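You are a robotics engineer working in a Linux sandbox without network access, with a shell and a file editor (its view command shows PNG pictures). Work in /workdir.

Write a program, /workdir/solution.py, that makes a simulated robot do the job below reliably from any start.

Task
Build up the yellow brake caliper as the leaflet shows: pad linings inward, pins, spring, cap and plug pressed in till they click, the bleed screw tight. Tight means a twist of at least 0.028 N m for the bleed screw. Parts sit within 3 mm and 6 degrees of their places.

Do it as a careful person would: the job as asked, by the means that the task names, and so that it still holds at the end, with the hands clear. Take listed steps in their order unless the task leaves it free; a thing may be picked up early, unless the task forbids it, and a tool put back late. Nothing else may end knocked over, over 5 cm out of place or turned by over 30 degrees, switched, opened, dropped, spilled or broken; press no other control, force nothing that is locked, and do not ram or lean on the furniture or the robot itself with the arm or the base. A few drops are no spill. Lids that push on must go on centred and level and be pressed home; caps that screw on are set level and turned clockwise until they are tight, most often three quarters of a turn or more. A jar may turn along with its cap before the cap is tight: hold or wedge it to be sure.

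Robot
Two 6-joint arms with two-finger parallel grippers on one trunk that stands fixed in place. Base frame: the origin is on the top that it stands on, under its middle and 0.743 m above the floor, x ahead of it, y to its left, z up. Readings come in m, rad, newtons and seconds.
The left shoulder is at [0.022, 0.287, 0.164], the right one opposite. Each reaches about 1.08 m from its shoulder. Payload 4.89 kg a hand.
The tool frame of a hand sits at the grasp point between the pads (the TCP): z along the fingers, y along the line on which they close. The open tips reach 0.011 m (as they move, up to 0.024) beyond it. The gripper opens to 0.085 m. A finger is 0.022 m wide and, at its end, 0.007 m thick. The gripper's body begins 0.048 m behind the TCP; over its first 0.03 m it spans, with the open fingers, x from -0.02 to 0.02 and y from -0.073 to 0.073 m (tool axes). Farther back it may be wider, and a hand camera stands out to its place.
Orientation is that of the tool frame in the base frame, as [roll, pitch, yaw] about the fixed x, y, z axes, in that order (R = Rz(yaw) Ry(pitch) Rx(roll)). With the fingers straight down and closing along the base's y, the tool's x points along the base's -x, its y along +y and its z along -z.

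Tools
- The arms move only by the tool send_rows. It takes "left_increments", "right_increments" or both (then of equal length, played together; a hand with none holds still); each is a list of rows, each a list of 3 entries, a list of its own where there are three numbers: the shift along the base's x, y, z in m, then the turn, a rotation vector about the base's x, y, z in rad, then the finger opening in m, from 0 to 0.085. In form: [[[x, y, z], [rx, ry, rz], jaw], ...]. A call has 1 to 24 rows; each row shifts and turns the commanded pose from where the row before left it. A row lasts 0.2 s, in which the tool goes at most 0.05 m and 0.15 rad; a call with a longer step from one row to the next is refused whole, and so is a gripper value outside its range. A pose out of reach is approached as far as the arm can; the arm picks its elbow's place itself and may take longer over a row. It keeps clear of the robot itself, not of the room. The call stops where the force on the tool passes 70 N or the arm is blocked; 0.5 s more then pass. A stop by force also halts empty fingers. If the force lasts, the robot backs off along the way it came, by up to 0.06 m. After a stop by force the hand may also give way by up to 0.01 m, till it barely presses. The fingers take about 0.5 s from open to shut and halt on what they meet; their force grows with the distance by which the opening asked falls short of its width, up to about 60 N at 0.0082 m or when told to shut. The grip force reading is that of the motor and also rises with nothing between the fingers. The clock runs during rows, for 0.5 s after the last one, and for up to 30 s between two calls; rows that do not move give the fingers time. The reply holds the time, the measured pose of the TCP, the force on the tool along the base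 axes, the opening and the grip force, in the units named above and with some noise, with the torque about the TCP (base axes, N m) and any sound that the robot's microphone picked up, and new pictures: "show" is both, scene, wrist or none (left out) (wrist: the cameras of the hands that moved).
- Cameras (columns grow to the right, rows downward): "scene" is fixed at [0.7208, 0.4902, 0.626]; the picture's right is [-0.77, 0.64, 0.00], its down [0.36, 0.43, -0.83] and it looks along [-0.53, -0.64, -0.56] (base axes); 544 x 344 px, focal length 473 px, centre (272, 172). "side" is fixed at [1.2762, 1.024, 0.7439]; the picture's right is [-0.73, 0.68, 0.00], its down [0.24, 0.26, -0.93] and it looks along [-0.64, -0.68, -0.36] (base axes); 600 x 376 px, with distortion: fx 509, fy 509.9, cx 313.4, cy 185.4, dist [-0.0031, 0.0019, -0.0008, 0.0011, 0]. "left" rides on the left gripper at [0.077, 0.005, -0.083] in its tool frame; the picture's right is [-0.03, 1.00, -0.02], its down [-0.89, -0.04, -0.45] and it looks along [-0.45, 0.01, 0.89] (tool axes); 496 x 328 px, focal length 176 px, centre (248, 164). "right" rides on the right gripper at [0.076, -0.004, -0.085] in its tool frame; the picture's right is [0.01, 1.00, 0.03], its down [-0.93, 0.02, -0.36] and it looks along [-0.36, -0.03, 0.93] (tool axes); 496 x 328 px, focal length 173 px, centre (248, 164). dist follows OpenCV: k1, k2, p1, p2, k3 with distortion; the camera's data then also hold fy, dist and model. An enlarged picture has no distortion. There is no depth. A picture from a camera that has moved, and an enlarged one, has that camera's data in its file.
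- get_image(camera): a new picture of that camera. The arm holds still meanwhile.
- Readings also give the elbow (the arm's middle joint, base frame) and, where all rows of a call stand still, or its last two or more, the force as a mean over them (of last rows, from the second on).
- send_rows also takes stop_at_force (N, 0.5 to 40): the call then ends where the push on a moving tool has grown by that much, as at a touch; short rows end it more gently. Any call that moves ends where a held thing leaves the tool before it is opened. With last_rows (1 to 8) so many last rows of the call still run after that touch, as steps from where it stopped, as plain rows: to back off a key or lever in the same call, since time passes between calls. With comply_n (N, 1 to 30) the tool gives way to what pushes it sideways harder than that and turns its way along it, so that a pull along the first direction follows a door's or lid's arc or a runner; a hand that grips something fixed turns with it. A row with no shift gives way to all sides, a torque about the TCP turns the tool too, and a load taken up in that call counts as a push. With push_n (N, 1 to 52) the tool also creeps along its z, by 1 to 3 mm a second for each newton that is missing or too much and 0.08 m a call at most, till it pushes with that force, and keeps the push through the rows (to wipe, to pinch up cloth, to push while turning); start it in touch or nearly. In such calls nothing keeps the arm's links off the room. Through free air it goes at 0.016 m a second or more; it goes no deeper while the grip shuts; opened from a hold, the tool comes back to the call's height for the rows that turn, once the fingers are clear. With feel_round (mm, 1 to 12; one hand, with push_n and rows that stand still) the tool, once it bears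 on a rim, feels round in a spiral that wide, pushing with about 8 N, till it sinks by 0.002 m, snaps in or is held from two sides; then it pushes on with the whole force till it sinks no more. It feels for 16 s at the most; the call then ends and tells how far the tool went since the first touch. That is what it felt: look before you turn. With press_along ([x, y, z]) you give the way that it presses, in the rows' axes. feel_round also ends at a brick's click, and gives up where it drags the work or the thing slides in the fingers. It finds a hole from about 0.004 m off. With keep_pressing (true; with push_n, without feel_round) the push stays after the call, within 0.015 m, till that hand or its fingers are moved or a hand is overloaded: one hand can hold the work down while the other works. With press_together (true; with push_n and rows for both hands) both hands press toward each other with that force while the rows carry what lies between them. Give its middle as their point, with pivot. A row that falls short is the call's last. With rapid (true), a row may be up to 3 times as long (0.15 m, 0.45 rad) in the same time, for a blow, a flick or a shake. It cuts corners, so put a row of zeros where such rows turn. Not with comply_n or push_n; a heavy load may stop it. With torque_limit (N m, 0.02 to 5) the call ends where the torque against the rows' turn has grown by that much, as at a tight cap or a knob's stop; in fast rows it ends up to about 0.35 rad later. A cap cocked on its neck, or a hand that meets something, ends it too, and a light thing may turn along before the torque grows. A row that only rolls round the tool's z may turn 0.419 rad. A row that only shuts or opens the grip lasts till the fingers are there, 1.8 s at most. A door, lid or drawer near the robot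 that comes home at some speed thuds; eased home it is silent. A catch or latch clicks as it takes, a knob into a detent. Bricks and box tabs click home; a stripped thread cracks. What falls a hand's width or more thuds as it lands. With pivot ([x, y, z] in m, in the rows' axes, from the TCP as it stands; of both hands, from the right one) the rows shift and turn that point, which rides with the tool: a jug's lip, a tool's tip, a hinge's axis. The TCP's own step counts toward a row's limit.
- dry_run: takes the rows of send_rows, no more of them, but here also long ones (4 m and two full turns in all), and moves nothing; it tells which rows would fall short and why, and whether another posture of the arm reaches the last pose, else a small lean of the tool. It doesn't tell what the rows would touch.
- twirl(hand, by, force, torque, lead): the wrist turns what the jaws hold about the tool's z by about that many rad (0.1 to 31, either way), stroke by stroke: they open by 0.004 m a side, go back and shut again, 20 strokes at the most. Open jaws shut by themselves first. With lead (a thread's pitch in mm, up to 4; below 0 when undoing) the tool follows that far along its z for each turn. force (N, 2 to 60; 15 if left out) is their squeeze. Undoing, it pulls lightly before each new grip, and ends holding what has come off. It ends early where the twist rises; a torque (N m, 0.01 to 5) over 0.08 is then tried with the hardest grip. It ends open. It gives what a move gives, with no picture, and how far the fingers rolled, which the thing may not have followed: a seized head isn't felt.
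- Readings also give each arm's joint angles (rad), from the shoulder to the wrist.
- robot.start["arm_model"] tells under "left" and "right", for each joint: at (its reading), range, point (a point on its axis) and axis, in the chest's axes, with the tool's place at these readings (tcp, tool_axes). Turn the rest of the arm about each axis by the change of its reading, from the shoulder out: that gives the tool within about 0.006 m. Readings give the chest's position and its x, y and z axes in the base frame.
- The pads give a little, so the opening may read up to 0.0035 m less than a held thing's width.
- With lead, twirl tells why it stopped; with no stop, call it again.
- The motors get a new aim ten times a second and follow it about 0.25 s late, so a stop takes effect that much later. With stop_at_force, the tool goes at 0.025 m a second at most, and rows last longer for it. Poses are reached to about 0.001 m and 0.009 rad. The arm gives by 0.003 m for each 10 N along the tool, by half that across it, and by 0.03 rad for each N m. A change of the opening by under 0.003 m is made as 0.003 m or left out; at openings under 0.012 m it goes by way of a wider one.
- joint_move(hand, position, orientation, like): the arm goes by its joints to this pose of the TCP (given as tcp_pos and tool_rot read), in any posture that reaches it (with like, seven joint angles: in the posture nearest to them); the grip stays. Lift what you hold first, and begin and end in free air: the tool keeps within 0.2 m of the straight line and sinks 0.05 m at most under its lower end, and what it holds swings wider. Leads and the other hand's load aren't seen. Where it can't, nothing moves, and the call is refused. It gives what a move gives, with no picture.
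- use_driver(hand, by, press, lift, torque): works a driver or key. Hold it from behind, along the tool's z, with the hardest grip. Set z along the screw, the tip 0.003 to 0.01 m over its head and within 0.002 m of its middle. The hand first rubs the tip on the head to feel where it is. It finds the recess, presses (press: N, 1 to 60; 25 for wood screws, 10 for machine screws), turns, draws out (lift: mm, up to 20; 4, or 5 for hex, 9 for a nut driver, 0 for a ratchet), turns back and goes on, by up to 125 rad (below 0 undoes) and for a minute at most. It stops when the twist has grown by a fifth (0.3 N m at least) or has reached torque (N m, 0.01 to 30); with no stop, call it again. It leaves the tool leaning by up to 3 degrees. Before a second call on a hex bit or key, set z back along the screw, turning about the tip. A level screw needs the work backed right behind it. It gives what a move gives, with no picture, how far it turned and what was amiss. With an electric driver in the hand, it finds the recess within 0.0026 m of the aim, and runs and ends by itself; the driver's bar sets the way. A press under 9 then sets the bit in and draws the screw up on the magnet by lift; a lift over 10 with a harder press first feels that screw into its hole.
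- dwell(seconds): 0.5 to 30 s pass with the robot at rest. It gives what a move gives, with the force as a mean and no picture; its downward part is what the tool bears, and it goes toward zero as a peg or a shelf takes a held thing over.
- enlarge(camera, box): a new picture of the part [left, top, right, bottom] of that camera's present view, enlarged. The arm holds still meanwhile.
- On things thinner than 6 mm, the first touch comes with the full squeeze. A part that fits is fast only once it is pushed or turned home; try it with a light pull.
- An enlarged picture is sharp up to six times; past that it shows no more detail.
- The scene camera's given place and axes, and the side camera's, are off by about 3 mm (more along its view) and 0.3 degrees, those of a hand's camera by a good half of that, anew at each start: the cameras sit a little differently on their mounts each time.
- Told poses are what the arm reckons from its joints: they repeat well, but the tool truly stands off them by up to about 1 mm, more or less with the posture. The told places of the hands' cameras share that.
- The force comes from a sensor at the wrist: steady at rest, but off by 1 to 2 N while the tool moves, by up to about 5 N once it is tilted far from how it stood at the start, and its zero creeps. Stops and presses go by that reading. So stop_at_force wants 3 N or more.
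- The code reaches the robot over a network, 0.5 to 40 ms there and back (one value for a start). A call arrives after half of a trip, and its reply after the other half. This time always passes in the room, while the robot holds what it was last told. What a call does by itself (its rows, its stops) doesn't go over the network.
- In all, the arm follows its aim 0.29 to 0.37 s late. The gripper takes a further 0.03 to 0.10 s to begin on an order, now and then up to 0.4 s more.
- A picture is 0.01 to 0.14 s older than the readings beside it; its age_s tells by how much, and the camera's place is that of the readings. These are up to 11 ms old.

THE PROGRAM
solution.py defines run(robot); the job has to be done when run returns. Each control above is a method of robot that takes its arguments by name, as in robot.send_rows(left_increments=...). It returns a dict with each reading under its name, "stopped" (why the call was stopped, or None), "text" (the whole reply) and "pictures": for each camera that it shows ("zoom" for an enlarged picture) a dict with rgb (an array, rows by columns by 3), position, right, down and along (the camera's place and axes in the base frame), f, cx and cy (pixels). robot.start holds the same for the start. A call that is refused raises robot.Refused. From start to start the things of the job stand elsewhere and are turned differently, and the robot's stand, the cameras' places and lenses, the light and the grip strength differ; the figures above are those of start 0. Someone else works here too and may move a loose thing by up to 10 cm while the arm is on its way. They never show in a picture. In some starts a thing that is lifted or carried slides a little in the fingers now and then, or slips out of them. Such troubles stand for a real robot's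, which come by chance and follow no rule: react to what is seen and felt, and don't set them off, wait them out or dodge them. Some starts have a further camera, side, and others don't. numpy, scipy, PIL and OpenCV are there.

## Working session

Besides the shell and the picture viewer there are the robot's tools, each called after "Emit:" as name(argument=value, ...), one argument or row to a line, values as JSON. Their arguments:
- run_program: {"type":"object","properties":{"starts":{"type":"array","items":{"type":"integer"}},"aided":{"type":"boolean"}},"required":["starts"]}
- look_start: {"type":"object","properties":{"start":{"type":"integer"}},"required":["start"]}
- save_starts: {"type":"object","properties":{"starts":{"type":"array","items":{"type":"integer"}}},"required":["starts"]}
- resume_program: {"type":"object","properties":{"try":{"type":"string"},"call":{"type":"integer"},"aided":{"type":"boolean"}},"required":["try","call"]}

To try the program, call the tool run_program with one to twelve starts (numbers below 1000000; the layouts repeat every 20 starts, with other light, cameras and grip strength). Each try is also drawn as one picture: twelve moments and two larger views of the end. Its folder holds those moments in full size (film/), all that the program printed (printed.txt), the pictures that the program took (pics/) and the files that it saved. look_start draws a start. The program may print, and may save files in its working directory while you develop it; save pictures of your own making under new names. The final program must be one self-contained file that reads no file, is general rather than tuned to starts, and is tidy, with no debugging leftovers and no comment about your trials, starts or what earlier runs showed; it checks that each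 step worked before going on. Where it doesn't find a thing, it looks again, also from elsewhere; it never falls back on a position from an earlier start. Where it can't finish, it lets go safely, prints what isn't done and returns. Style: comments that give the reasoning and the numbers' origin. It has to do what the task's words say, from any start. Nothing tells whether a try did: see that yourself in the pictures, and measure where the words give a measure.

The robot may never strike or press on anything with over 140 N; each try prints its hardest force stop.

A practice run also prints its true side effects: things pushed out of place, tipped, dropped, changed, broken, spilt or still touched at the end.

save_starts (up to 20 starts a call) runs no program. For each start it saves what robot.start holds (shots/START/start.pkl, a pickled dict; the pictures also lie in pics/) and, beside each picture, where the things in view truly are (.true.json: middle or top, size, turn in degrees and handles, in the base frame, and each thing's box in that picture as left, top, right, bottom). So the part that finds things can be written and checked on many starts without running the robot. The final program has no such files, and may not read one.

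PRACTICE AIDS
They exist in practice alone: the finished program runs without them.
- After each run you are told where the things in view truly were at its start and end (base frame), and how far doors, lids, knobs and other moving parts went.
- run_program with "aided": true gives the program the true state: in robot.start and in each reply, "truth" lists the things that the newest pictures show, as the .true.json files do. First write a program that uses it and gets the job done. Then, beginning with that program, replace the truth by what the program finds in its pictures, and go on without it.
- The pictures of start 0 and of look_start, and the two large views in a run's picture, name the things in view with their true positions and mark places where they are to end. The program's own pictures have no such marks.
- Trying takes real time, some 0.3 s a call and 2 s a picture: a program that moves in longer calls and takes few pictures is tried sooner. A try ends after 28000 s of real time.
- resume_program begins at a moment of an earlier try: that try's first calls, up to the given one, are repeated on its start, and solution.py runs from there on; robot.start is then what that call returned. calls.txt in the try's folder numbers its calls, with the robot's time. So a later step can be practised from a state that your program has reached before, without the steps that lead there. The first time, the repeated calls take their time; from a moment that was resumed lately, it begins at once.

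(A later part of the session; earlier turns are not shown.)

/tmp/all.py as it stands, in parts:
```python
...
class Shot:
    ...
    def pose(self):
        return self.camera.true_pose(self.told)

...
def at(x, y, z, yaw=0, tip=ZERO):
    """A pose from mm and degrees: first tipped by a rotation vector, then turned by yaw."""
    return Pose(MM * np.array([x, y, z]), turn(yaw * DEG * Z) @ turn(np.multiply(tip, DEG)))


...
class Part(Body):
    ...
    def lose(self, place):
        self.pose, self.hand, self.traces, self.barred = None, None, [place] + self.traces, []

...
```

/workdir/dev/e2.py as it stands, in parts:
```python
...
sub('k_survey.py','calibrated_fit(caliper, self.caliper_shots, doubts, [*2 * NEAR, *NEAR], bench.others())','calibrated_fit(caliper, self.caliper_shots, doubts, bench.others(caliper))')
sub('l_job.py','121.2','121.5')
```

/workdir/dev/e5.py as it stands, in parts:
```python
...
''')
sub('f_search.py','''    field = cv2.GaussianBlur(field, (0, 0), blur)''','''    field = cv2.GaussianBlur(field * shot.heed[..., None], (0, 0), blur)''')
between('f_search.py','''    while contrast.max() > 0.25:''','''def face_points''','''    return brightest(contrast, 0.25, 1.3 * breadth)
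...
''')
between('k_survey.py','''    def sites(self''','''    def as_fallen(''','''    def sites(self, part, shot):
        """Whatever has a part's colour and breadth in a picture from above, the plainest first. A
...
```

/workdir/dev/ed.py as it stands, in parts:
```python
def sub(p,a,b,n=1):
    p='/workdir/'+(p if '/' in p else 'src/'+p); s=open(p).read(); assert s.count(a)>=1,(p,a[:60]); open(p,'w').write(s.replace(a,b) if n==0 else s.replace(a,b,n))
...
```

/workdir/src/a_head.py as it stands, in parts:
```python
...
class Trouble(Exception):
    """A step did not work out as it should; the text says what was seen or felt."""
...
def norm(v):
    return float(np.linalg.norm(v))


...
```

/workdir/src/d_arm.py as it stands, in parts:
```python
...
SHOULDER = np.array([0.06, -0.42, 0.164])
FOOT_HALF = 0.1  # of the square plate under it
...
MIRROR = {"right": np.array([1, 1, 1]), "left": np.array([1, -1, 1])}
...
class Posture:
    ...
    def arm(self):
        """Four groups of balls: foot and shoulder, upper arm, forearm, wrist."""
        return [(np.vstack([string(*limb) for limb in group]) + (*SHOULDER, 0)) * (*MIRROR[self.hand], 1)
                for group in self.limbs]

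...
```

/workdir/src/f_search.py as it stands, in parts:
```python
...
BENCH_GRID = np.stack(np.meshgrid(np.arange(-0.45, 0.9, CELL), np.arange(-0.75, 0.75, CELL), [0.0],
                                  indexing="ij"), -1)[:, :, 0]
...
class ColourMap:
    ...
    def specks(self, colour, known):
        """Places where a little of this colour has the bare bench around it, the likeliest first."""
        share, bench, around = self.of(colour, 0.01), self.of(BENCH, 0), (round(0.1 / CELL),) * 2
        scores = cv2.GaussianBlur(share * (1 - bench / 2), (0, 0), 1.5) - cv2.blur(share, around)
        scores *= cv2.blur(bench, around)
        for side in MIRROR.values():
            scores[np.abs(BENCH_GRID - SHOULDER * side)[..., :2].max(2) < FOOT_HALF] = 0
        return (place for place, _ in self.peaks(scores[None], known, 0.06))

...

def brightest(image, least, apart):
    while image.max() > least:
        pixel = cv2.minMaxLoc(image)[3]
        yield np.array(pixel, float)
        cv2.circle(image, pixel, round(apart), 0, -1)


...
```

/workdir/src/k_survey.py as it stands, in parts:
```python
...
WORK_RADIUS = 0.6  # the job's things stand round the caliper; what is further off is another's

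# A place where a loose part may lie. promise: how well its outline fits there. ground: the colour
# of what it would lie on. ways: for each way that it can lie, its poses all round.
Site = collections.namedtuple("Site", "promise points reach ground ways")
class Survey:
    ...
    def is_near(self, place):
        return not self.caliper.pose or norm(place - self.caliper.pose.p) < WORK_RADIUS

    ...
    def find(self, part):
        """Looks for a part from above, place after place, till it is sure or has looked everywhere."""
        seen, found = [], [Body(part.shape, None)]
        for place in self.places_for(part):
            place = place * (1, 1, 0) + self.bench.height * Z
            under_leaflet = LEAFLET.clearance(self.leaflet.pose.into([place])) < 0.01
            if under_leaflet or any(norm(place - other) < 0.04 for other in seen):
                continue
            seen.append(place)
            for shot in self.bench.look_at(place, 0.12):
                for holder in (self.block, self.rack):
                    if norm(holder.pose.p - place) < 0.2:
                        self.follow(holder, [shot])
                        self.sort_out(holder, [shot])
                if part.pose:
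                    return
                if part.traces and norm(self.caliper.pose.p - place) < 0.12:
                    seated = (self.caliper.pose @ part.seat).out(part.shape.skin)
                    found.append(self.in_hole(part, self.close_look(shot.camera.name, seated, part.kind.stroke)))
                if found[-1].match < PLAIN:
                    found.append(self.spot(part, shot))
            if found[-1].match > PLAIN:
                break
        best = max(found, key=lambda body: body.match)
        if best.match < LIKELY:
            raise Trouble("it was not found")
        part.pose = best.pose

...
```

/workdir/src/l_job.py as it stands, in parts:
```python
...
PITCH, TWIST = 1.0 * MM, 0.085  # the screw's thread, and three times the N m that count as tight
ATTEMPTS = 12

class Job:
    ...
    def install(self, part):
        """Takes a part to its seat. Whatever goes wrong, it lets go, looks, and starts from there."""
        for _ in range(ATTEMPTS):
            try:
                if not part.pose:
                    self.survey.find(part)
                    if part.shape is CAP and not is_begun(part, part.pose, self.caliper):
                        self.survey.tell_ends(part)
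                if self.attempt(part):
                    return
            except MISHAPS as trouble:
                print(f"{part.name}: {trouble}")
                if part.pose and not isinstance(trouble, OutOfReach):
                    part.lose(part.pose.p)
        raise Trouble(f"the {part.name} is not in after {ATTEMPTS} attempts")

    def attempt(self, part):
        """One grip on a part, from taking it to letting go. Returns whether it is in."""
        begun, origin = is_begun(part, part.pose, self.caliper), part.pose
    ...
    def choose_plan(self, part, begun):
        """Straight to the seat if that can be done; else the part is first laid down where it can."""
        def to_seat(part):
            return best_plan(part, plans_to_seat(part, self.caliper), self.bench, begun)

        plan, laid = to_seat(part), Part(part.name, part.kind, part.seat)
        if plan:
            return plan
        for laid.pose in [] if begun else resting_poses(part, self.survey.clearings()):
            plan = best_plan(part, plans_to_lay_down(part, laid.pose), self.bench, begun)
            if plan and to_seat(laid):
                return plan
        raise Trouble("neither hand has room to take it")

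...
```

View /workdir/v/m.png

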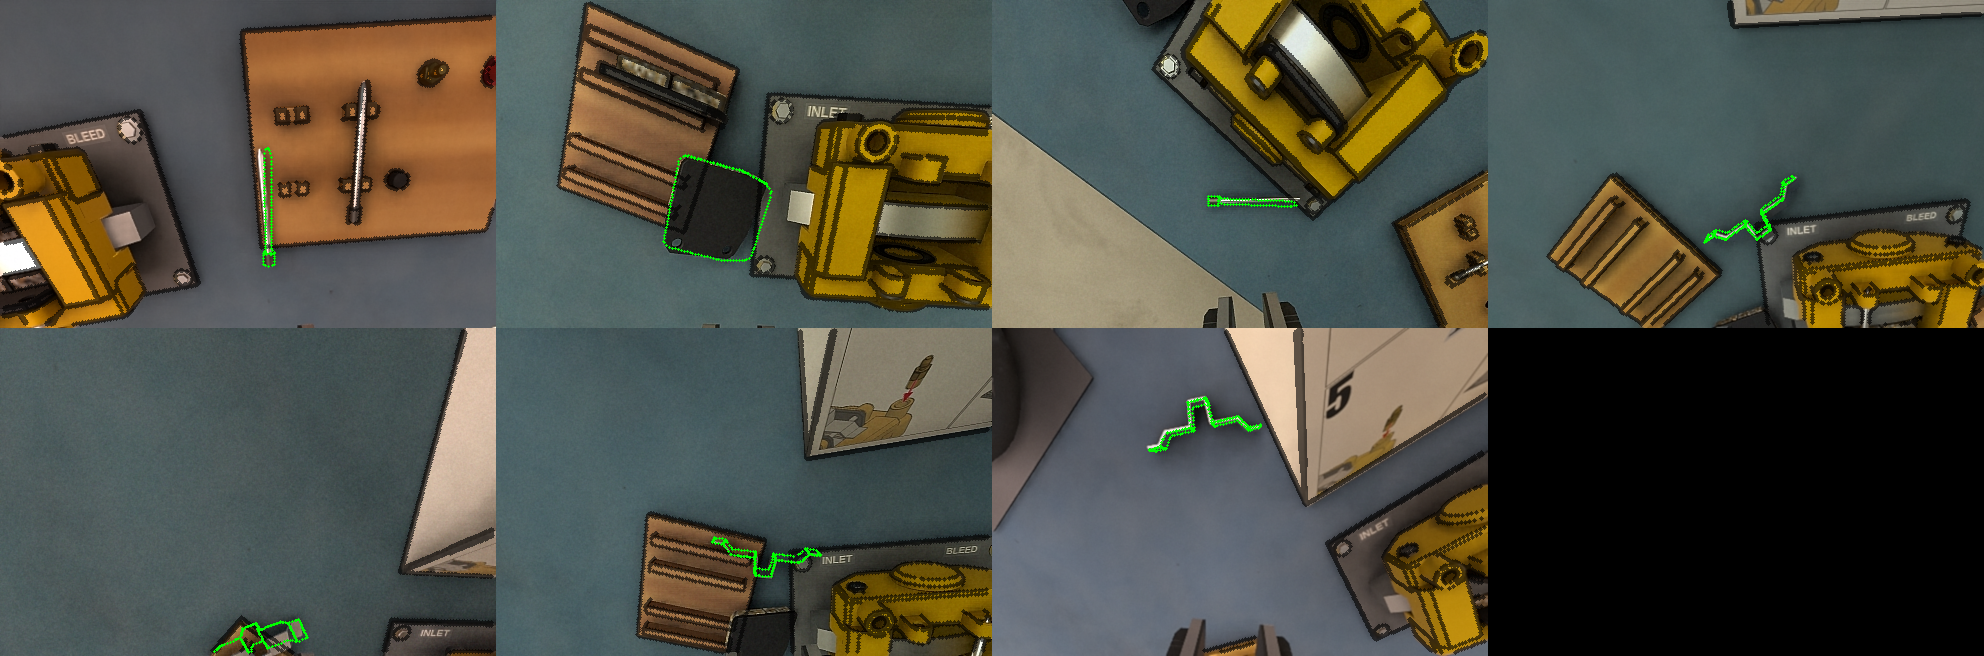

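```bash
cd /workdir && cat src/j_parts.py
```

```text
# ---------------------------------------------------------------------------------------------
# The parts: how each is held, and how it goes in
# ---------------------------------------------------------------------------------------------

# tips: the fingertips' pose in the part's frame. width: the opening read when it is held there.
# cost: how much room the grip is worth less than the best one. short: how far from its seat the
# part is when the fingers are in the way and have to take it anew.
Grip = collections.namedtuple("Grip", "tips width cost short")

# nose: the point that enters first. way: where it goes, in the caliper's frame. stroke: from the
# nose entering to the seat. spins: the turns about z that leave the part as it is. squeeze: how far
# the jaws are told to shut beyond its width. bears: how far before its seat it may come to a stop
# by right, to be pressed or screwed on from there. clicks: whether it has a catch.
Kind = collections.namedtuple("Kind", "shape colour grips nose way stroke spins squeeze bears clicks")


def at(x, y, z, yaw=0, tip=ZERO):
    """A pose from mm and degrees: first tipped by a rotation vector, then turned by yaw."""
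    return Pose(MM * np.array([x, y, z]), turn(yaw * DEG * Z) @ turn(np.multiply(tip, DEG)))


# The ways that a part can lie on a level top, the steadiest two first.
RESTS = {
    PAD: [at(0, 0, PAD_HEIGHT), at(0, 36, PLATE_HALF, 0, -90 * X), at(0, -36, -LINING_Y, 0, 90 * X)],
    PIN: [at(-35, 0, 4.7, 0, 1.6 * Y)],
    SPRING: [at(0, 0, 0), at(0, 0, 10.55, 0, 90 * X), at(0, 0, SPRING_HEIGHT, 0, 180 * X)],
    SCREW: [at(0, -15, 5.3, 0, 90 * X)],
    PLUG: [at(0, -11, 6.1, 0, 102 * X), at(0, 0, 0, 0, 180 * X), at(0, 0, PLUG_LENGTH)],
    CAP: [at(0, 0, CAP_LENGTH), at(0, -7, 6.4, 0, 90 * X), at(0, 0, 0, 0, 180 * X)]}

LEANS = (0, -12, 12, -22, 22)


def grips_at(x, z, lowest, width, yaws, leans=LEANS, cost=0.0, short=0.0):
    """Grips with the fingers' middle line through a point (mm) and their lowest corner at a level.
    They may lean about the line on which they close, which takes the wrist round what is near."""
    grips = []
    for yaw, lean in itertools.product(yaws, leans):
        sin, cos = abs(math.sin(lean * DEG)), math.cos(lean * DEG)
        depth = (z - lowest - CORNER_X * sin - CORNER_RADIUS * (1 - cos)) / cos
        line = Pose(MM * np.array([x, 0, z]), pointing_down(yaw * DEG) @ turn(lean * DEG * Y))
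        grips.append(Grip(line @ Pose(depth * MM * Z), width * MM, cost + abs(lean) / 100, short * MM))
    return grips


def pin_grips():
    """By the head, best with the camera over the point. Where the hand cannot get that far back
    from the caliper, by the shank between the cradle's posts, to be fed in hand over hand. Off a
    flat top, the fingertips get just past its middle."""
    grips, depths = [], [(lean, -8) for lean in LEANS] + [(0, -2.3)]
    for yaw, (lean, lowest) in itertools.product((0, 180), depths):
        ahead = 11.5 + abs(lean) / 7  # from the fingers' middle to where they meet the washer
        cost = 0.6 * (yaw != 0) + 0.4 * (lowest != -8)
        grips += grips_at(-ahead, 0, lowest, 9.1, [yaw], [lean], cost)
        for x, width in ((-6, 9.1), (-2, 9.1), (2, 9.1), (17, 5), (25, 5), (34, 5), (39, 5), (43, 5), (47, 5)):
            grips += grips_at(x, 0, lowest, width, [yaw], [lean], cost + 0.6 + x / 50, short=x + ahead + 1.5)
    return grips


def fallen_grips(shape, lowest, width, short, leans=(25, 35, 45, 90)):
    """For a part that lies on its side: the fingers lean far off its axis, so that leaning the hand
    over stands it up. Their corners reach along it to a level (mm), and to 1.3 mm over what it lies on."""
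    grips, corners = [], box((-CORNER_X, CORNER_X), [0], [-CORNER_RADIUS])
    for rest, yaw, lean in itertools.product(RESTS[shape], (90, 270), leans):
        side, ways = round(rest.R[2, 1]), np.array([X, rest.R[2], Z])
        if side:
            axes = turn(-side * lean * DEG * X) @ pointing_down(yaw * DEG)
            levels = (0, CORNER_RADIUS + 1.3 - rest.p[2] / MM, CORNER_RADIUS + lowest)
            tips = np.linalg.solve(ways, levels - (corners @ axes.T @ ways.T).min(0))
            grips.append(Grip(Pose(tips * MM, axes), width * MM, 1.1 + abs(lean - 45) / 200, short * MM))
    return grips


FULL_GRIP = 10 * MM
STROKE = 120 * DEG  # the wrist turns the screw by two flats at a time
ALL_ROUND, FLATS = range(0, 360, 30), range(0, 360, 60)
# By the back plate's top, in the middle, where the fingers pass between the caliper's lugs.
PAD_KIND = Kind(PAD, DRAB, grips_at(0, -8, -16, 4.7, (0, 180)) + fallen_grips(PAD, -43, 71.7, 33),
                -PAD_HEIGHT * MM * Z, -Z, 70.5 * MM, [0], FULL_GRIP, 2 * MM, False)
PIN_KIND = Kind(PIN, DRAB, pin_grips(), PIN_LENGTH * MM * X, Y, PIN_LENGTH * MM, [0], FULL_GRIP, 55 * MM, True)
# By the walls of its hat, or else by its edges, so that the fingers stay clear of the pads.
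SPRING_KIND = Kind(SPRING, STEEL, grips_at(0, 20, 12.5, 17.3, (90, 270)) +
                   grips_at(0, 20, 14, 21.1, (0, 180), cost=0.3) + fallen_grips(SPRING, 12.5, 17.3, 3),
                   ZERO, -Z, 10 * MM, [0, 180], FULL_GRIP, 5 * MM, True)
# By two flats of its hexagon, and upright, as the wrist has to turn it.
SCREW_KIND = Kind(SCREW, BRASS, grips_at(0, -14, -17.3, 10.5, FLATS, [0]) + fallen_grips(SCREW, -23, 11.5, 6),
                  -SCREW_LENGTH * MM * Z, -Z, 10.1 * MM, FLATS, 5 * MM, 7.5 * MM, False)
# By its knob. Upside down, it is taken by its stem and laid on its side first; so is the cap.
PLUG_KIND = Kind(PLUG, RED, grips_at(0, -5, -9.5, 12.4, ALL_ROUND) +
                 fallen_grips(PLUG, -11, 12.4, 2, (25, 35, 90)) + fallen_grips(PLUG, -31.5, 8.4, 40, [141]),
                 -PLUG_LENGTH * MM * Z, -Z, 9 * MM, ALL_ROUND, FULL_GRIP, 5 * MM, True)
# The cap is hollow rubber: a full grip flattens it to 7 mm.
CAP_KIND = Kind(CAP, BLACK, grips_at(0, -5, -9, 12.8, ALL_ROUND) +
                fallen_grips(CAP, -13.5, 12.8, 3) + fallen_grips(CAP, -20, 12.8, 40, [135]),
                -CAP_LENGTH * MM * Z, -Z, 11 * MM, ALL_ROUND, 6 * MM, 6 * MM, True)

# Where the parts are laid out: the holder, the places in it, and how far from them they may sit.
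HOLES = ((24, 42.7), (71.75, 42.7))
HOMES = {
    PAD: (RACK, [at(x, slot * RACK_SLOT_Y + side * 4.77, RACK_FLOOR + PAD_HEIGHT, 90 - 90 * side)
                 for slot in (-1, 1) for side in (-1, 1) for x in range(-28, 29, 7)], 0.002),
    PIN: (BLOCK, [at(x, side * CRADLE_Y, CRADLE_Z, 90 * side) for x in CRADLE_XS for side in (-1, 1)], 0.01),
    SCREW: (BLOCK, [at(x, y, 38.6, yaw) for x, y in HOLES for yaw in (0, 20, 40)], 0.005),
    PLUG: (BLOCK, [at(x, y, 32.1) for x, y in HOLES], 0.005),
    CAP: (BLOCK, [], 0)}

# seat: the part's place in the caliper's frame, turned the way that suits the hand. rest: instead of
# that, the pose in which it is to be laid down. tools: the tool's poses that need room.
Plan = collections.namedtuple("Plan", "hand grip seat rest tools")


class Part(Body):
    """A body that has a seat on the caliper. Its pose is None while it has yet to be found."""

    def __init__(self, name, kind, seat):
        super().__init__(kind.shape, None)
        self.name, self.kind, self.seat = name, kind, seat
        self.fast = False   # whether it has clicked, or been screwed tight
        self.traces = []    # the places where it was last known to be, the latest first
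        self.failures = []  # the plans that came to nothing
        self.barred = []    # those of them that were out of reach, as it lies now

    @property
    def colour(self):
        """The colour to look for. The spring shines only while it stands as it was laid out."""
        return None if self.shape is SPRING and self.traces else self.kind.colour

    def lose(self, place):
        self.pose, self.hand, self.traces, self.barred = None, None, [place] + self.traces, []

    def trust(self, body):
        """How much a match counts: less where the part has turned out not to be."""
        return 0.85 ** sum(norm(body.pose.p - place) < 0.02 for place in self.traces[1:] if body.pose)


def tool_at(pose, grip):
    """The tool's pose when it holds a part that is at this pose."""
    tips = pose @ grip.tips
    return Pose(tips.p - finger_reach(grip.width) * tips.R[:, 2], tips.R)


def opening(grip):
    """The jaws' opening on the way to a grip and away from it: 5 mm to spare on each side."""
    return grip.width + 10 * MM


def hovering(tool):
    """The pose from which the camera takes its last look at a part, with the fingers clear of it."""
    return tool @ Pose(-0.05 * Z)


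# A part sets out with its nose so far before the hole. Before that it is measured so far higher up,
# where it is clear of the caliper even if it has slid in the fingers.
STAND_OFF, OVER_SEAT = 3 * MM, 16 * MM


# Turns in the caliper's frame that swing a pin's head up or aside, the smallest first.
SLANTS = sorted(box(range(-12, 1), [0], range(-20, 21)), key=norm)


def on_way(part, seat, caliper, back):
    """A part's pose so far before its seat. Where the mast stands close before the caliper, a pin
    enters aslant, by as little as takes its head past; its lug, 13 mm deep, has play for that."""
    pose = caliper.pose @ seat.shifted(-back * part.kind.way)
    if part.shape is not PIN:
        return pose
    hinge = Pose(pose.out(min(back + 6.5 * MM, PIN_LENGTH) * X), caliper.pose.R)
    slanted = (hinge @ at(0, 0, 0, 0, slant) @ hinge.inverse() @ pose for slant in SLANTS)
    return next((pin for pin in slanted if MAST_STEM.clearance(pin.out(PIN.patch.skin)) > 1.5 * MM), pose)


def short_of_seat(part, pose, caliper):
    """How far a part's nose is from where it belongs: back along its way, and to the side."""
    off = caliper.pose.into(pose.out(part.kind.nose)) - part.seat.out(part.kind.nose)
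    back = -off @ part.kind.way
    return back, norm(off + back * part.kind.way)


def is_begun(part, pose, caliper):
    """Whether a part at this pose sits in its hole, if not all the way."""
    back, aside = short_of_seat(part, pose, caliper)
    return back < part.kind.stroke - MM and aside < 6 * MM


def plans_to_seat(part, caliper):
    """All ways to take a part to its seat. One that already sits in its hole only has to be pushed on."""
    kind, begun, back = part.kind, is_begun(part, part.pose, caliper), short_of_seat(part, part.pose, caliper)[0]
    grips = [grip for grip in kind.grips if grip.short <= (max(0, back - 10 * MM) if begun else kind.stroke)]
    before = functools.cache(lambda seat, by: on_way(part, seat, caliper, by))
    for grip, seat in itertools.product(grips, spun(part.seat, kind.spins)):
        if begun and norm(turn_between(part.pose.R, caliper.pose.R @ seat.R)) > 0.6:
            continue
        tools = [tool_at(part.pose, grip), tool_at(before(seat, grip.short), grip)]
        tools += [hovering(tool) for tool in tools]
        if not begun:
            tools += [tool_at(before(seat, kind.stroke + STAND_OFF), grip).shifted(up * Z) for up in (0, OVER_SEAT)]
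        if part.shape is SCREW and not grip.short:
            tools += [tools[1] @ upright(ZERO, share * STROKE) for share in (0.25, 0.5, 0.75, 1, 1.25)]
        yield from (Plan(hand, grip, seat, None, tools) for hand in HANDS)


def resting_poses(part, places):
    """The poses in which a part can be laid down at some places, on its feet or on its side."""
    return [upright(place, yaw * DEG, part.pose.s) @ rest for place in places for rest in RESTS[part.shape][:2]
            for yaw in range(0, 360, 45) if rest.lean < 120 * DEG]


def plans_to_lay_down(part, pose):
    """All ways to take a part to such a pose."""
    for grip in part.kind.grips:
        tools = [tool_at(part.pose, grip), tool_at(pose, grip)]
        if all(tool.lean > 110 * DEG for tool in tools):
            yield from (Plan(hand, grip, None, pose, tools + [hovering(tool) for tool in tools]) for hand in HANDS)


def best_plan(part, plans, bench, begun):
    """Of some plans, the one that leaves the most room for the least cost; None if none has room."""
    rooms, known, ranked = {hand: bench.room(hand, but=part, alone=True) for hand in HANDS}, {}, []

    def rating(hand, tool, grip):
        key = (hand, *tool.p.round(3), *tool.R.round(2).flat, grip.width)
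        if key not in known:
            posture = Posture(hand, tool)
            known[key] = rooms[hand].around(posture, opening(grip), ROOM_AT_WORK), posture.roll, posture.bend
        return known[key]

    for plan in plans:
        hand, grip = plan.hand, plan.grip
        if any(barred.hand == hand and barred.grip is grip for barred in part.barred):
            continue
        if any(rating(hand, tool, grip)[0] <= 0 for tool in plan.tools):
            continue
        spare, rolls, bends = zip(*(rating(hand, tool, grip) for tool in plan.tools))
        if not begun:
            spare += (rooms[hand].for_jaws(plan.tools[0], opening(grip), grip.width),)
        cost = grip.cost + 0.1 * (hand != bench.busy) + 0.02 * (np.ptp(rolls) + np.abs(rolls).max())
        cost += 3 * max(0, max(bends) - 2.6)  # a sharply bent elbow brings the forearm up against the robot
        cost += sum(0.08 * (failed.hand == hand) + 0.05 * (failed.grip is grip) for failed in part.failures)
        ranked.append((min(spare), cost, plan))
    parking, best_worth, best = functools.cache(bench.parking), -math.inf, None
    for room, cost, plan in sorted(ranked, key=lambda entry: entry[1] - entry[0]):
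        if room > 0 and room - cost > best_worth:
            room = min(room, parking(plan.hand)(plan.tools)[0])
            if room > 0 and room - cost > best_worth:
                best_worth, best = room - cost, plan
    return best
```

```bash
cd /workdir && cat src/a_head.py src/h_room.py && grep -n "FOOT_HALF\|MAST" src/c_models.py src/d_arm.py
```

```text
"""Builds up the yellow brake caliper: pads, pins, spring, bleed screw, inlet plug, dust cap."""
import collections
import contextlib
import copy
import functools
import itertools
import math

import cv2
import numpy as np
from scipy.spatial import ConvexHull, cKDTree
from scipy.spatial.distance import cdist
from scipy.spatial.transform import Rotation

MM = 0.001
DEG = math.pi / 180
X, Y, Z = np.eye(3)
ZERO = np.zeros(3)
HANDS = ("left", "right")
OTHER = {"left": "right", "right": "left"}


class Trouble(Exception):
    """A step did not work out as it should; the text says what was seen or felt."""


class OutOfReach(Trouble):
    """An arm cannot get to where it is wanted. Nothing has been touched."""


# A picture that shows too little of a thing can also leave the arithmetic with nothing to work on.
MISHAPS = (Trouble, ValueError, IndexError)


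# ---------------------------------------------------------------------------------------------
# Poses
# ---------------------------------------------------------------------------------------------

def norm(v):
    return float(np.linalg.norm(v))


def unit(v):
    return v / np.maximum(np.linalg.norm(v, axis=-1, keepdims=True), 1e-12)


def wrap(angle):
    return (angle + math.pi) % (2 * math.pi) - math.pi


def turn(vector):
    """The matrix of a rotation vector."""
    return cv2.Rodrigues(np.asarray(vector, float))[0]


def turn_between(first, second):
    """The rotation vector, about the base's axes, that takes one orientation into the other."""
    return Rotation.from_matrix(second @ first.T).as_rotvec()


class Pose:
    """A frame: its origin p, its axes as the columns of R, and the size s of what it carries."""

    def __init__(self, p=ZERO, R=np.eye(3), s=1.0):
        self.p, self.R, self.s = np.array(p, float), np.array(R, float), float(s)

    def __matmul__(self, inner):
        return Pose(self.out(inner.p), self.R @ inner.R, self.s * inner.s)

    def out(self, points):
        """Points given in this frame, in the frame around it."""
        return self.p + self.s * np.asarray(points, float) @ self.R.T

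    def into(self, points):
        return (np.asarray(points, float) - self.p) @ self.R / self.s

    def inverse(self):
        return Pose(self.into(ZERO), self.R.T, 1 / self.s)

    def shifted(self, by):
        return Pose(self.p + by, self.R, self.s)

    @property
    def yaw(self):
        return math.atan2(self.R[1, 0], self.R[0, 0])

    @property
    def lean(self):
        """The angle between this frame's z and the vertical."""
        return math.acos(np.clip(self.R[2, 2], -1, 1))


def upright(p, yaw, s=1.0):
    return Pose(p, turn(yaw * Z), s)


def pointing_down(yaw):
    """The tool's axes with the fingers straight down and the camera's side facing along yaw."""
    return turn(yaw * Z) @ np.diag([1.0, -1.0, -1.0])


# ---------------------------------------------------------------------------------------------
# Getting about: room for the arms, and ways through it
# ---------------------------------------------------------------------------------------------

ROOM_WANTED = 0.02       # round the arms, and round the fingers while they travel
ROOM_AT_WORK = 1.5 * MM  # round the fingers at a part or a seat


class Room:
    """The free space between things, the bench top, the mast and the other arm's balls."""

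    def __init__(self, things, bench, balls):
        self.tree = cKDTree(np.vstack([9 * Z] + [thing.pose.out(points) for thing in things
                                                 for points in (thing.shape.skin, thing.shape.corners)]))
        self.bench, self.balls = bench, np.vstack([MAST, balls])

    def gaps(self, balls):
        to_things = self.tree.query(balls[:, :3], distance_upper_bound=0.12)[0]
        return np.minimum(np.minimum(to_things, balls[:, 2] - self.bench) - balls[:, 3],
                          gaps_between(balls, self.balls))

    def around(self, posture, jaw, at_fingers=ROOM_WANTED):
        """1 if the arm has all the room wanted, 0 if it touches."""
        if not posture.reached:
            return -9.0
        balls = hand_balls(round(jaw, 3))
        wanted = np.interp(balls[:, 2], [-0.09, -0.02], [ROOM_WANTED, at_fingers])
        shoulder, upper_arm, *rest = posture.arm
        hand = posture.carried(balls)
        hand_gaps = np.minimum(self.gaps(hand), gaps_between(hand, np.vstack([shoulder, upper_arm])))
        return min(1.0, (hand_gaps / wanted).min(), self.gaps(np.vstack([upper_arm, *rest])).min() / ROOM_WANTED)

    def for_jaws(self, tool, wide, shut):
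        """The same for the pads as they shut, by their exact shape."""
        near = self.tree.data[[0] + self.tree.query_ball_point(tool.p, 0.04)]
        return min(1.0, jaws_sweep(wide, shut).clearance(tool.into(near)) / ROOM_AT_WORK)

    def along(self, hand, path, jaw, load):
        """The room at each pose of a path: for the arm, and for its load (balls in the tool frame)."""
        postures = [Posture(hand, pose) for pose in path]
        return np.array([(self.around(posture, jaw), self.gaps(posture.carried(load)).min(initial=ROOM_WANTED) / ROOM_WANTED)
                         for posture in postures])

    def way(self, hand, start, goal, jaw, load, reaches):
        """The poses on the way from one to another that has the most room for the least detour: up,
        across and down, if need be by a bow out to the front. Only close to an end that is tight
        itself may it be tight. Returns None if there is no such way that the arm also reaches."""
        at_ends = self.along(hand, [start, goal], jaw, load)
        # Clear within 0.1 m of the ends; an arm that stands too near to something may take longer.
        leeway = np.array([[0.3 if at_ends[0, 0] < -0.2 else 0.1, 0.1], [0.1, 0.1]])
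        best_worth, best = -math.inf, None
        for bow, rise in sorted(itertools.product((0, 0.08, 0.2), (0, 0.04, 0.1, 0.16, 0.24, 0.32, 0.42)), key=sum):
            if at_ends[1, 0] < -0.2 or best_worth > at_ends.min(0).mean() + 1 - bow - rise:
                break
            level = min(start.p[2], goal.p[2]) + rise
            first, last = (pose.shifted(max(0, level - pose.p[2]) * Z) for pose in (start, goal))
            corners = [first, first.shifted(bow * X), last.shifted(bow * X), last]
            across = [pose for a, b in zip(corners, corners[1:]) for pose in swung(hand, a, b)] or [last]
            up, down = swung(hand, start, first), swung(hand, last, goal)
            path = up + across + down
            room = self.along(hand, path, jaw, load)
            apart = np.array([[norm((pose.p - end.p)[:2]) + 0.05 * norm(pose.R - end.R) for end in (start, goal)] for pose in path])
            needed = (at_ends - 0.2 + apart[..., None] / leeway).min(1).clip(None, 0.2)
            worth = room.min(0).mean() + room[len(up):len(up + across)].min() - bow - rise
            if worth > best_worth and np.all(room > needed) and reaches(hand, path):
                best_worth, best = worth, path + [goal]
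        return best


def swung(hand, start, goal):
    """Tool poses, about a row apart, between two. Swing and roll change evenly, so the wrist turns
    the way round that its joint allows."""
    first, last = bearings(hand, start), bearings(hand, goal)
    leans = [turn_between(np.eye(3), held_out(hand, *at).R.T @ pose.R) for at, pose in ((first, start), (last, goal))]
    swing, _, _, roll = last - first
    count = math.ceil(max(1.2 * norm(goal.p - start.p) / ROW_SHIFT,
                          (abs(swing - roll) + norm(leans[1] - leans[0])) / ROW_TURN) - 1e-3)
    return [held_out(hand, *(first + t * (last - first))) @ Pose(ZERO, turn((1 - t) * leans[0] + t * leans[1]))
            for t in np.linspace(0, 1, count + 1)[1:]]


def parked(hand, swing):
    """An arm folded up high, over all that stands on the bench and over the other arm's wrist."""
    return held_out(hand, swing, 0.27, 0.6, -1.5)


src/c_models.py:116:MAST_POLE = np.vstack([circle((0, 0, 80), 2, 20.5), circle((-170, 0, 800), 2, 20.5)])
src/c_models.py:117:MAST_STEM = Shape([MAST_POLE, turned(ZERO, 2, [(0, 30), (90, 30)])])
src/c_models.py:118:MAST_VIEW = Shape([MAST_POLE, turned(ZERO, 2, [(0, 50), (45, 50)]), box((-100, 73), (-26, 26), (86, 106))])
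src/d_arm.py:7:FOOT_HALF = 0.1  # of the square plate under it
src/d_arm.py:21:MAST = np.vstack([string(0.02 * Z, 0.04 * Z, 0.05), string(0.08 * Z, (-0.17, 0, 0.8), 0.039),
```

```bash
cd /workdir && sed -n 1,40p src/d_arm.py && cat dev/ed.py
```

```text
# ---------------------------------------------------------------------------------------------
# The arms as strings of balls. Lengths are from the robot's arm model, girths from pictures with
# some 15 mm added; the left arm is the mirror image of the right one.
# ---------------------------------------------------------------------------------------------

SHOULDER = np.array([0.06, -0.42, 0.164])
FOOT_HALF = 0.1  # of the square plate under it
UPPER_ARM, FOREARM, WRIST_SIDE, WRIST_LINK, TOOL_LENGTH = 0.425, 0.392, 0.134, 0.1, 0.242
MIRROR = {"right": np.array([1, 1, 1]), "left": np.array([1, -1, 1])}
# Swing, lift, elbow and roll, each a little short of its stop.
LOWEST, HIGHEST = np.array([-2.9, -1.6, 0.15, -2.98]), np.array([2.9, 1.9, 2.77, 2.98])


def string(start, end, radius):
    """Balls (x, y, z, radius) that overlap along a line."""
    count = 2 + int(norm(np.subtract(end, start)) / (0.6 * radius))
    return np.column_stack([np.linspace(start, end, count), np.full(count, radius)])


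# The mast between the arms, as the robot's own guard has it: foot, leaning pole and head.
MAST = np.vstack([string(0.02 * Z, 0.04 * Z, 0.05), string(0.08 * Z, (-0.17, 0, 0.8), 0.039),
                  [(-0.12, 0, 0.85, 0.11)]])


@functools.lru_cache(maxsize=None)
def hand_balls(gap):
    """In the tool frame: the camera with its bracket and the gripper's body, then the fingers."""
    half, tip = gap / MM / 2, finger_reach(gap) / MM
    body = [(85, 0, -97, 28), (55, 0, -120, 20), (-20, 0, -115, 20), (0, 0, -100, 38)]
    finger = [(0, 30, -75, 28), (0, 46 + half / 5, -55, 20), (0, half + 22, tip - 60, 18),
              (0, half + 12, tip - 40, 14), (0, half + 7, tip - 25, 10)]
    finger += [(x * side, half + y, tip - z, radius) for side in (-1, 1)
               for x, y, z, radius in ((4, 7, 12, 7), (6, 3.3, 4, 3.5))]
    return MM * np.array(body + finger + [(x, -y, z, radius) for x, y, z, radius in finger])


class Posture:
    """How an arm stands, elbow up, with its tool at a pose. reached is False where it cannot."""

    def __init__(self, hand, tool):
def sub(p,a,b,n=1):
    p='/workdir/'+(p if '/' in p else 'src/'+p); s=open(p).read(); assert s.count(a)>=1,(p,a[:60]); open(p,'w').write(s.replace(a,b) if n==0 else s.replace(a,b,n))
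def between(p,a,b,new):
    p='/workdir/'+(p if '/' in p else 'src/'+p); s=open(p).read(); i=s.index(a); j=s.index(b,i) if b else len(s); open(p,'w').write(s[:i]+new+s[j:])
```

```bash
cd /workdir/dev && cp -r ../src ../src_bak10 && cat > e20.py <<'EOF'
from ed import *
sub('a_head.py','''# A picture that shows too little''','''class DeadEnd(Trouble):
    """A part is not to be seen, or not to be got at. Only a second look may change that."""


# A picture that shows too little''')
sub('d_arm.py','''def string(start, end, radius):''','''def on_a_foot(points):
    """Which points lie over the plate of either arm."""
    return np.any([np.abs(points - SHOULDER * side)[..., :2].max(-1) < FOOT_HALF for side in MIRROR.values()], 0)


def string(start, end, radius):''')
sub('f_search.py','''        scores *= cv2.blur(bench, around)
        for side in MIRROR.values():
            scores[np.abs(BENCH_GRID - SHOULDER * side)[..., :2].max(2) < FOOT_HALF] = 0
''','''        scores *= cv2.blur(bench, around) * ~on_a_foot(BENCH_GRID)
''')
sub('k_survey.py','''        return not self.caliper.pose or norm(place - self.caliper.pose.p) < WORK_RADIUS''',
'''        return not on_a_foot(place) and (not self.caliper.pose or norm(place - self.caliper.pose.p) < WORK_RADIUS)''')
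sub('k_survey.py','raise Trouble("it was not found")','raise DeadEnd("it was not found")')
sub('l_job.py','raise Trouble("neither hand has room to take it")','raise DeadEnd("neither hand has room to take it")')
sub('l_job.py','ATTEMPTS = 12','ATTEMPTS, DEAD_ENDS = 12, 3  # for one part; a pin that is fed in hand over hand takes up to five grips')
sub('l_job.py','''        for _ in range(ATTEMPTS):
            try:''','''        dead_ends = 0
        for _ in range(ATTEMPTS):
            try:''')
sub('l_job.py','''                    part.lose(part.pose.p)
        raise Trouble(f"the {part.name} is not in after {ATTEMPTS} attempts")''','''                    part.lose(part.pose.p)
                dead_ends += isinstance(trouble, DeadEnd)
                if dead_ends == DEAD_ENDS:
                    break
        raise Trouble(f"the {part.name} could not be put in")''')
sub('f_search.py','''def brightest(image, least, apart):
''','''def brightest(image, least, apart):
    """The peaks of an image that are at least so high and so far apart, the highest first."""
''')
sub('k_survey.py','''# A place where a loose part may lie. promise: how well its outline fits there. ground: the colour
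# of what it would lie on. ways: for each way that it can lie, its poses all round.''','''# A place where a loose part may lie. promise: how well its outline fits there. points: the foot of
# the camera's ray to it. reach: how far from there it may be. ground: the colour of what it would
# lie on. ways: for each way that it can lie, its poses all round.''')
EOF
python e20.py && cd .. && ./mk.sh debug.py && cat dev/debug.py | head -70
```

```text
2339 solution.py
# ---- development only: records pictures, calls and fits ----
import pickle, time, traceback
_LOG=open('trace.txt','w'); _SHOTS=[]; _FITS=[]; _T0=time.time(); _RIG=[]
def say(*a):
    print('%6.1f'%(_RIG[0].readings['clock'] if _RIG else 0),*a,file=_LOG,flush=True)
def _pp(p): return f"{(p.p*1000).round(1).tolist()} {(Rotation.from_matrix(p.R).as_euler('xyz')/DEG).round(1).tolist()} s{p.s:.3f}"
_NAMES={id(v):k for k,v in list(globals().items()) if isinstance(v,Shape)}
_si=Shot.__init__
def _shot_init(self,camera,picture,readings):
    _si(self,camera,picture,readings)
    if _RIG and any(picture is p for p in _RIG[0].pictures.values()): return
    self.n=len(_SHOTS); q=dict(picture); q['rgb']=f'shot{self.n}.png'; cv2.imwrite(q['rgb'],np.asarray(picture['rgb'],np.uint8))
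    _SHOTS.append(dict(q,cam=camera.name,read={k:v for k,v in readings.items() if k not in('pictures','text','truth','arm_model')}))
Shot.__init__=_shot_init
_ri=Rig.__init__
def _rig_init(self,robot):
    _ri(self,robot); _RIG.append(self)
Rig.__init__=_rig_init
_fit=fit
def fit(body,shots,doubts,reaches,others=(),calibrate=False,hinge=None):
    before=body.pose; m=_fit(body,shots,doubts,reaches,others,calibrate,hinge)
    name=_NAMES.get(id(body.shape),'?'); caller=traceback.extract_stack(limit=2)[0].name
    _FITS.append(dict(shape=name,pose=(body.pose.p,body.pose.R,body.pose.s),before=(before.p,before.R,before.s),hand=body.hand,shots=[s.n for s in shots],cams=[(s.pose.p,s.pose.R) for s in shots],match=m,caller=caller,
        others=[(_NAMES.get(id(o.shape)),(o.pose.p,o.pose.R,o.pose.s),o.hand) for o in others if o is not body]))
    say(f' fit#{len(_FITS)-1} {caller} {name} {_pp(body.pose)} d{((body.pose.p-before.p)*1000).round(1).tolist()} m{m:.2f} n{body.points}',[s.camera.name[:2]+str(s.n) for s in shots])
    return m
_call=Rig.call; _N=[0,None]
def _rig_call(self,control,**a):
    r=_call(self,control,**a); l=self.readings; _N[0]+=1
    h=a.get('hand') or next((k.split('_')[0] for k in a if k.endswith('increments')),_N[-1] or 'left'); _N[1:]=[h]
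    st=[f.name for f in traceback.extract_stack(limit=7)[:-1] if f.name not in('move','shift','stay')][-2:]
    say(*st,h[0],len(a.get(h+'_increments',[])),{k:v for k,v in a.items() if not k.endswith('increments') and k!='hand'} or '',(np.array(l[h+'_tcp_pos'])*1000).round(1).tolist(),'F',self.force(h).round(1).tolist(),'gap',round(self.gap(h)*1000,1),l[h+'_gripper_force'],*(['T',l[h+'_torque'][2],'j',l[h+'_joint angles'][-1]] if 'tighten' in st else []),
        {k:v for k,v in l.items() if not k.startswith(('left_','right_','chest','stopped in')) and v and 'joints allow' not in k and k not in('clock','text','pictures','truth','arm_model','stops so far')} or '')
    return r
Rig.call=_rig_call
_way=Room.way
def _room_way(self,hand,start,goal,jaw,load,reaches):
    r=_way(self,hand,start,goal,jaw,load,reaches); say(' way',hand,bearings(hand,start).round(2),bearings(hand,goal).round(2),r and 'room %s top %.2f n %d'%(self.along(hand,r,jaw,load).min(0).round(2),max(p.p[2] for p in r),len(r))); return r
Room.way=_room_way
class _Spy:
    def __init__(s,r): s._r=r
    def __getattr__(s,k): return getattr(s._r,k)
    def dry_run(s,**a):
        r=s._r.dry_run(**a); b=[v for k,v in r.items() if 'fall short' in k]
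        if b: say(' DRY',b[0][:400])
        return r
_cp=Job.choose_plan
def _choose_plan(self,part,begun):
    p=_cp(self,part,begun); say('PLAN',part.name,p.hand,'begun'*bool(begun),'REST'*bool(p.rest),'lean %.0f cost %.2f short %.3f'%(part.pose.lean/DEG,p.grip.cost,p.grip.short),[bearings(p.hand,t).round(2).tolist() for t in p.tools[:2]]); return p
Job.choose_plan=_choose_plan
_me=Job.measure
def _measure(self,part,hand):
    r=_me(self,part,hand); say('MEASURE',part.name,'fast'*bool(part.fast),((self.caliper.pose.into(part.pose.p)-part.seat.p)/MM).round(1),round(part.pose.lean/DEG,1)); return r
Job.measure=_measure
_print=print
def print(*a,**k):
    _print(*a,**k)
    if not k: say('PRINT',*a)
_run=run
def run(robot):
    try: _run(_Spy(robot))
    except Exception: 
        say(traceback.format_exc()); print(traceback.format_exc()[-600:])
    pickle.dump((_SHOTS,_FITS),open('log.pkl','wb'))
    import resource; print('real %.0f s, cpu %.0f, %d pictures, %d MB'%(time.time()-_T0,time.process_time(),len(_SHOTS),resource.getrusage(0).ru_maxrss/1024))
```

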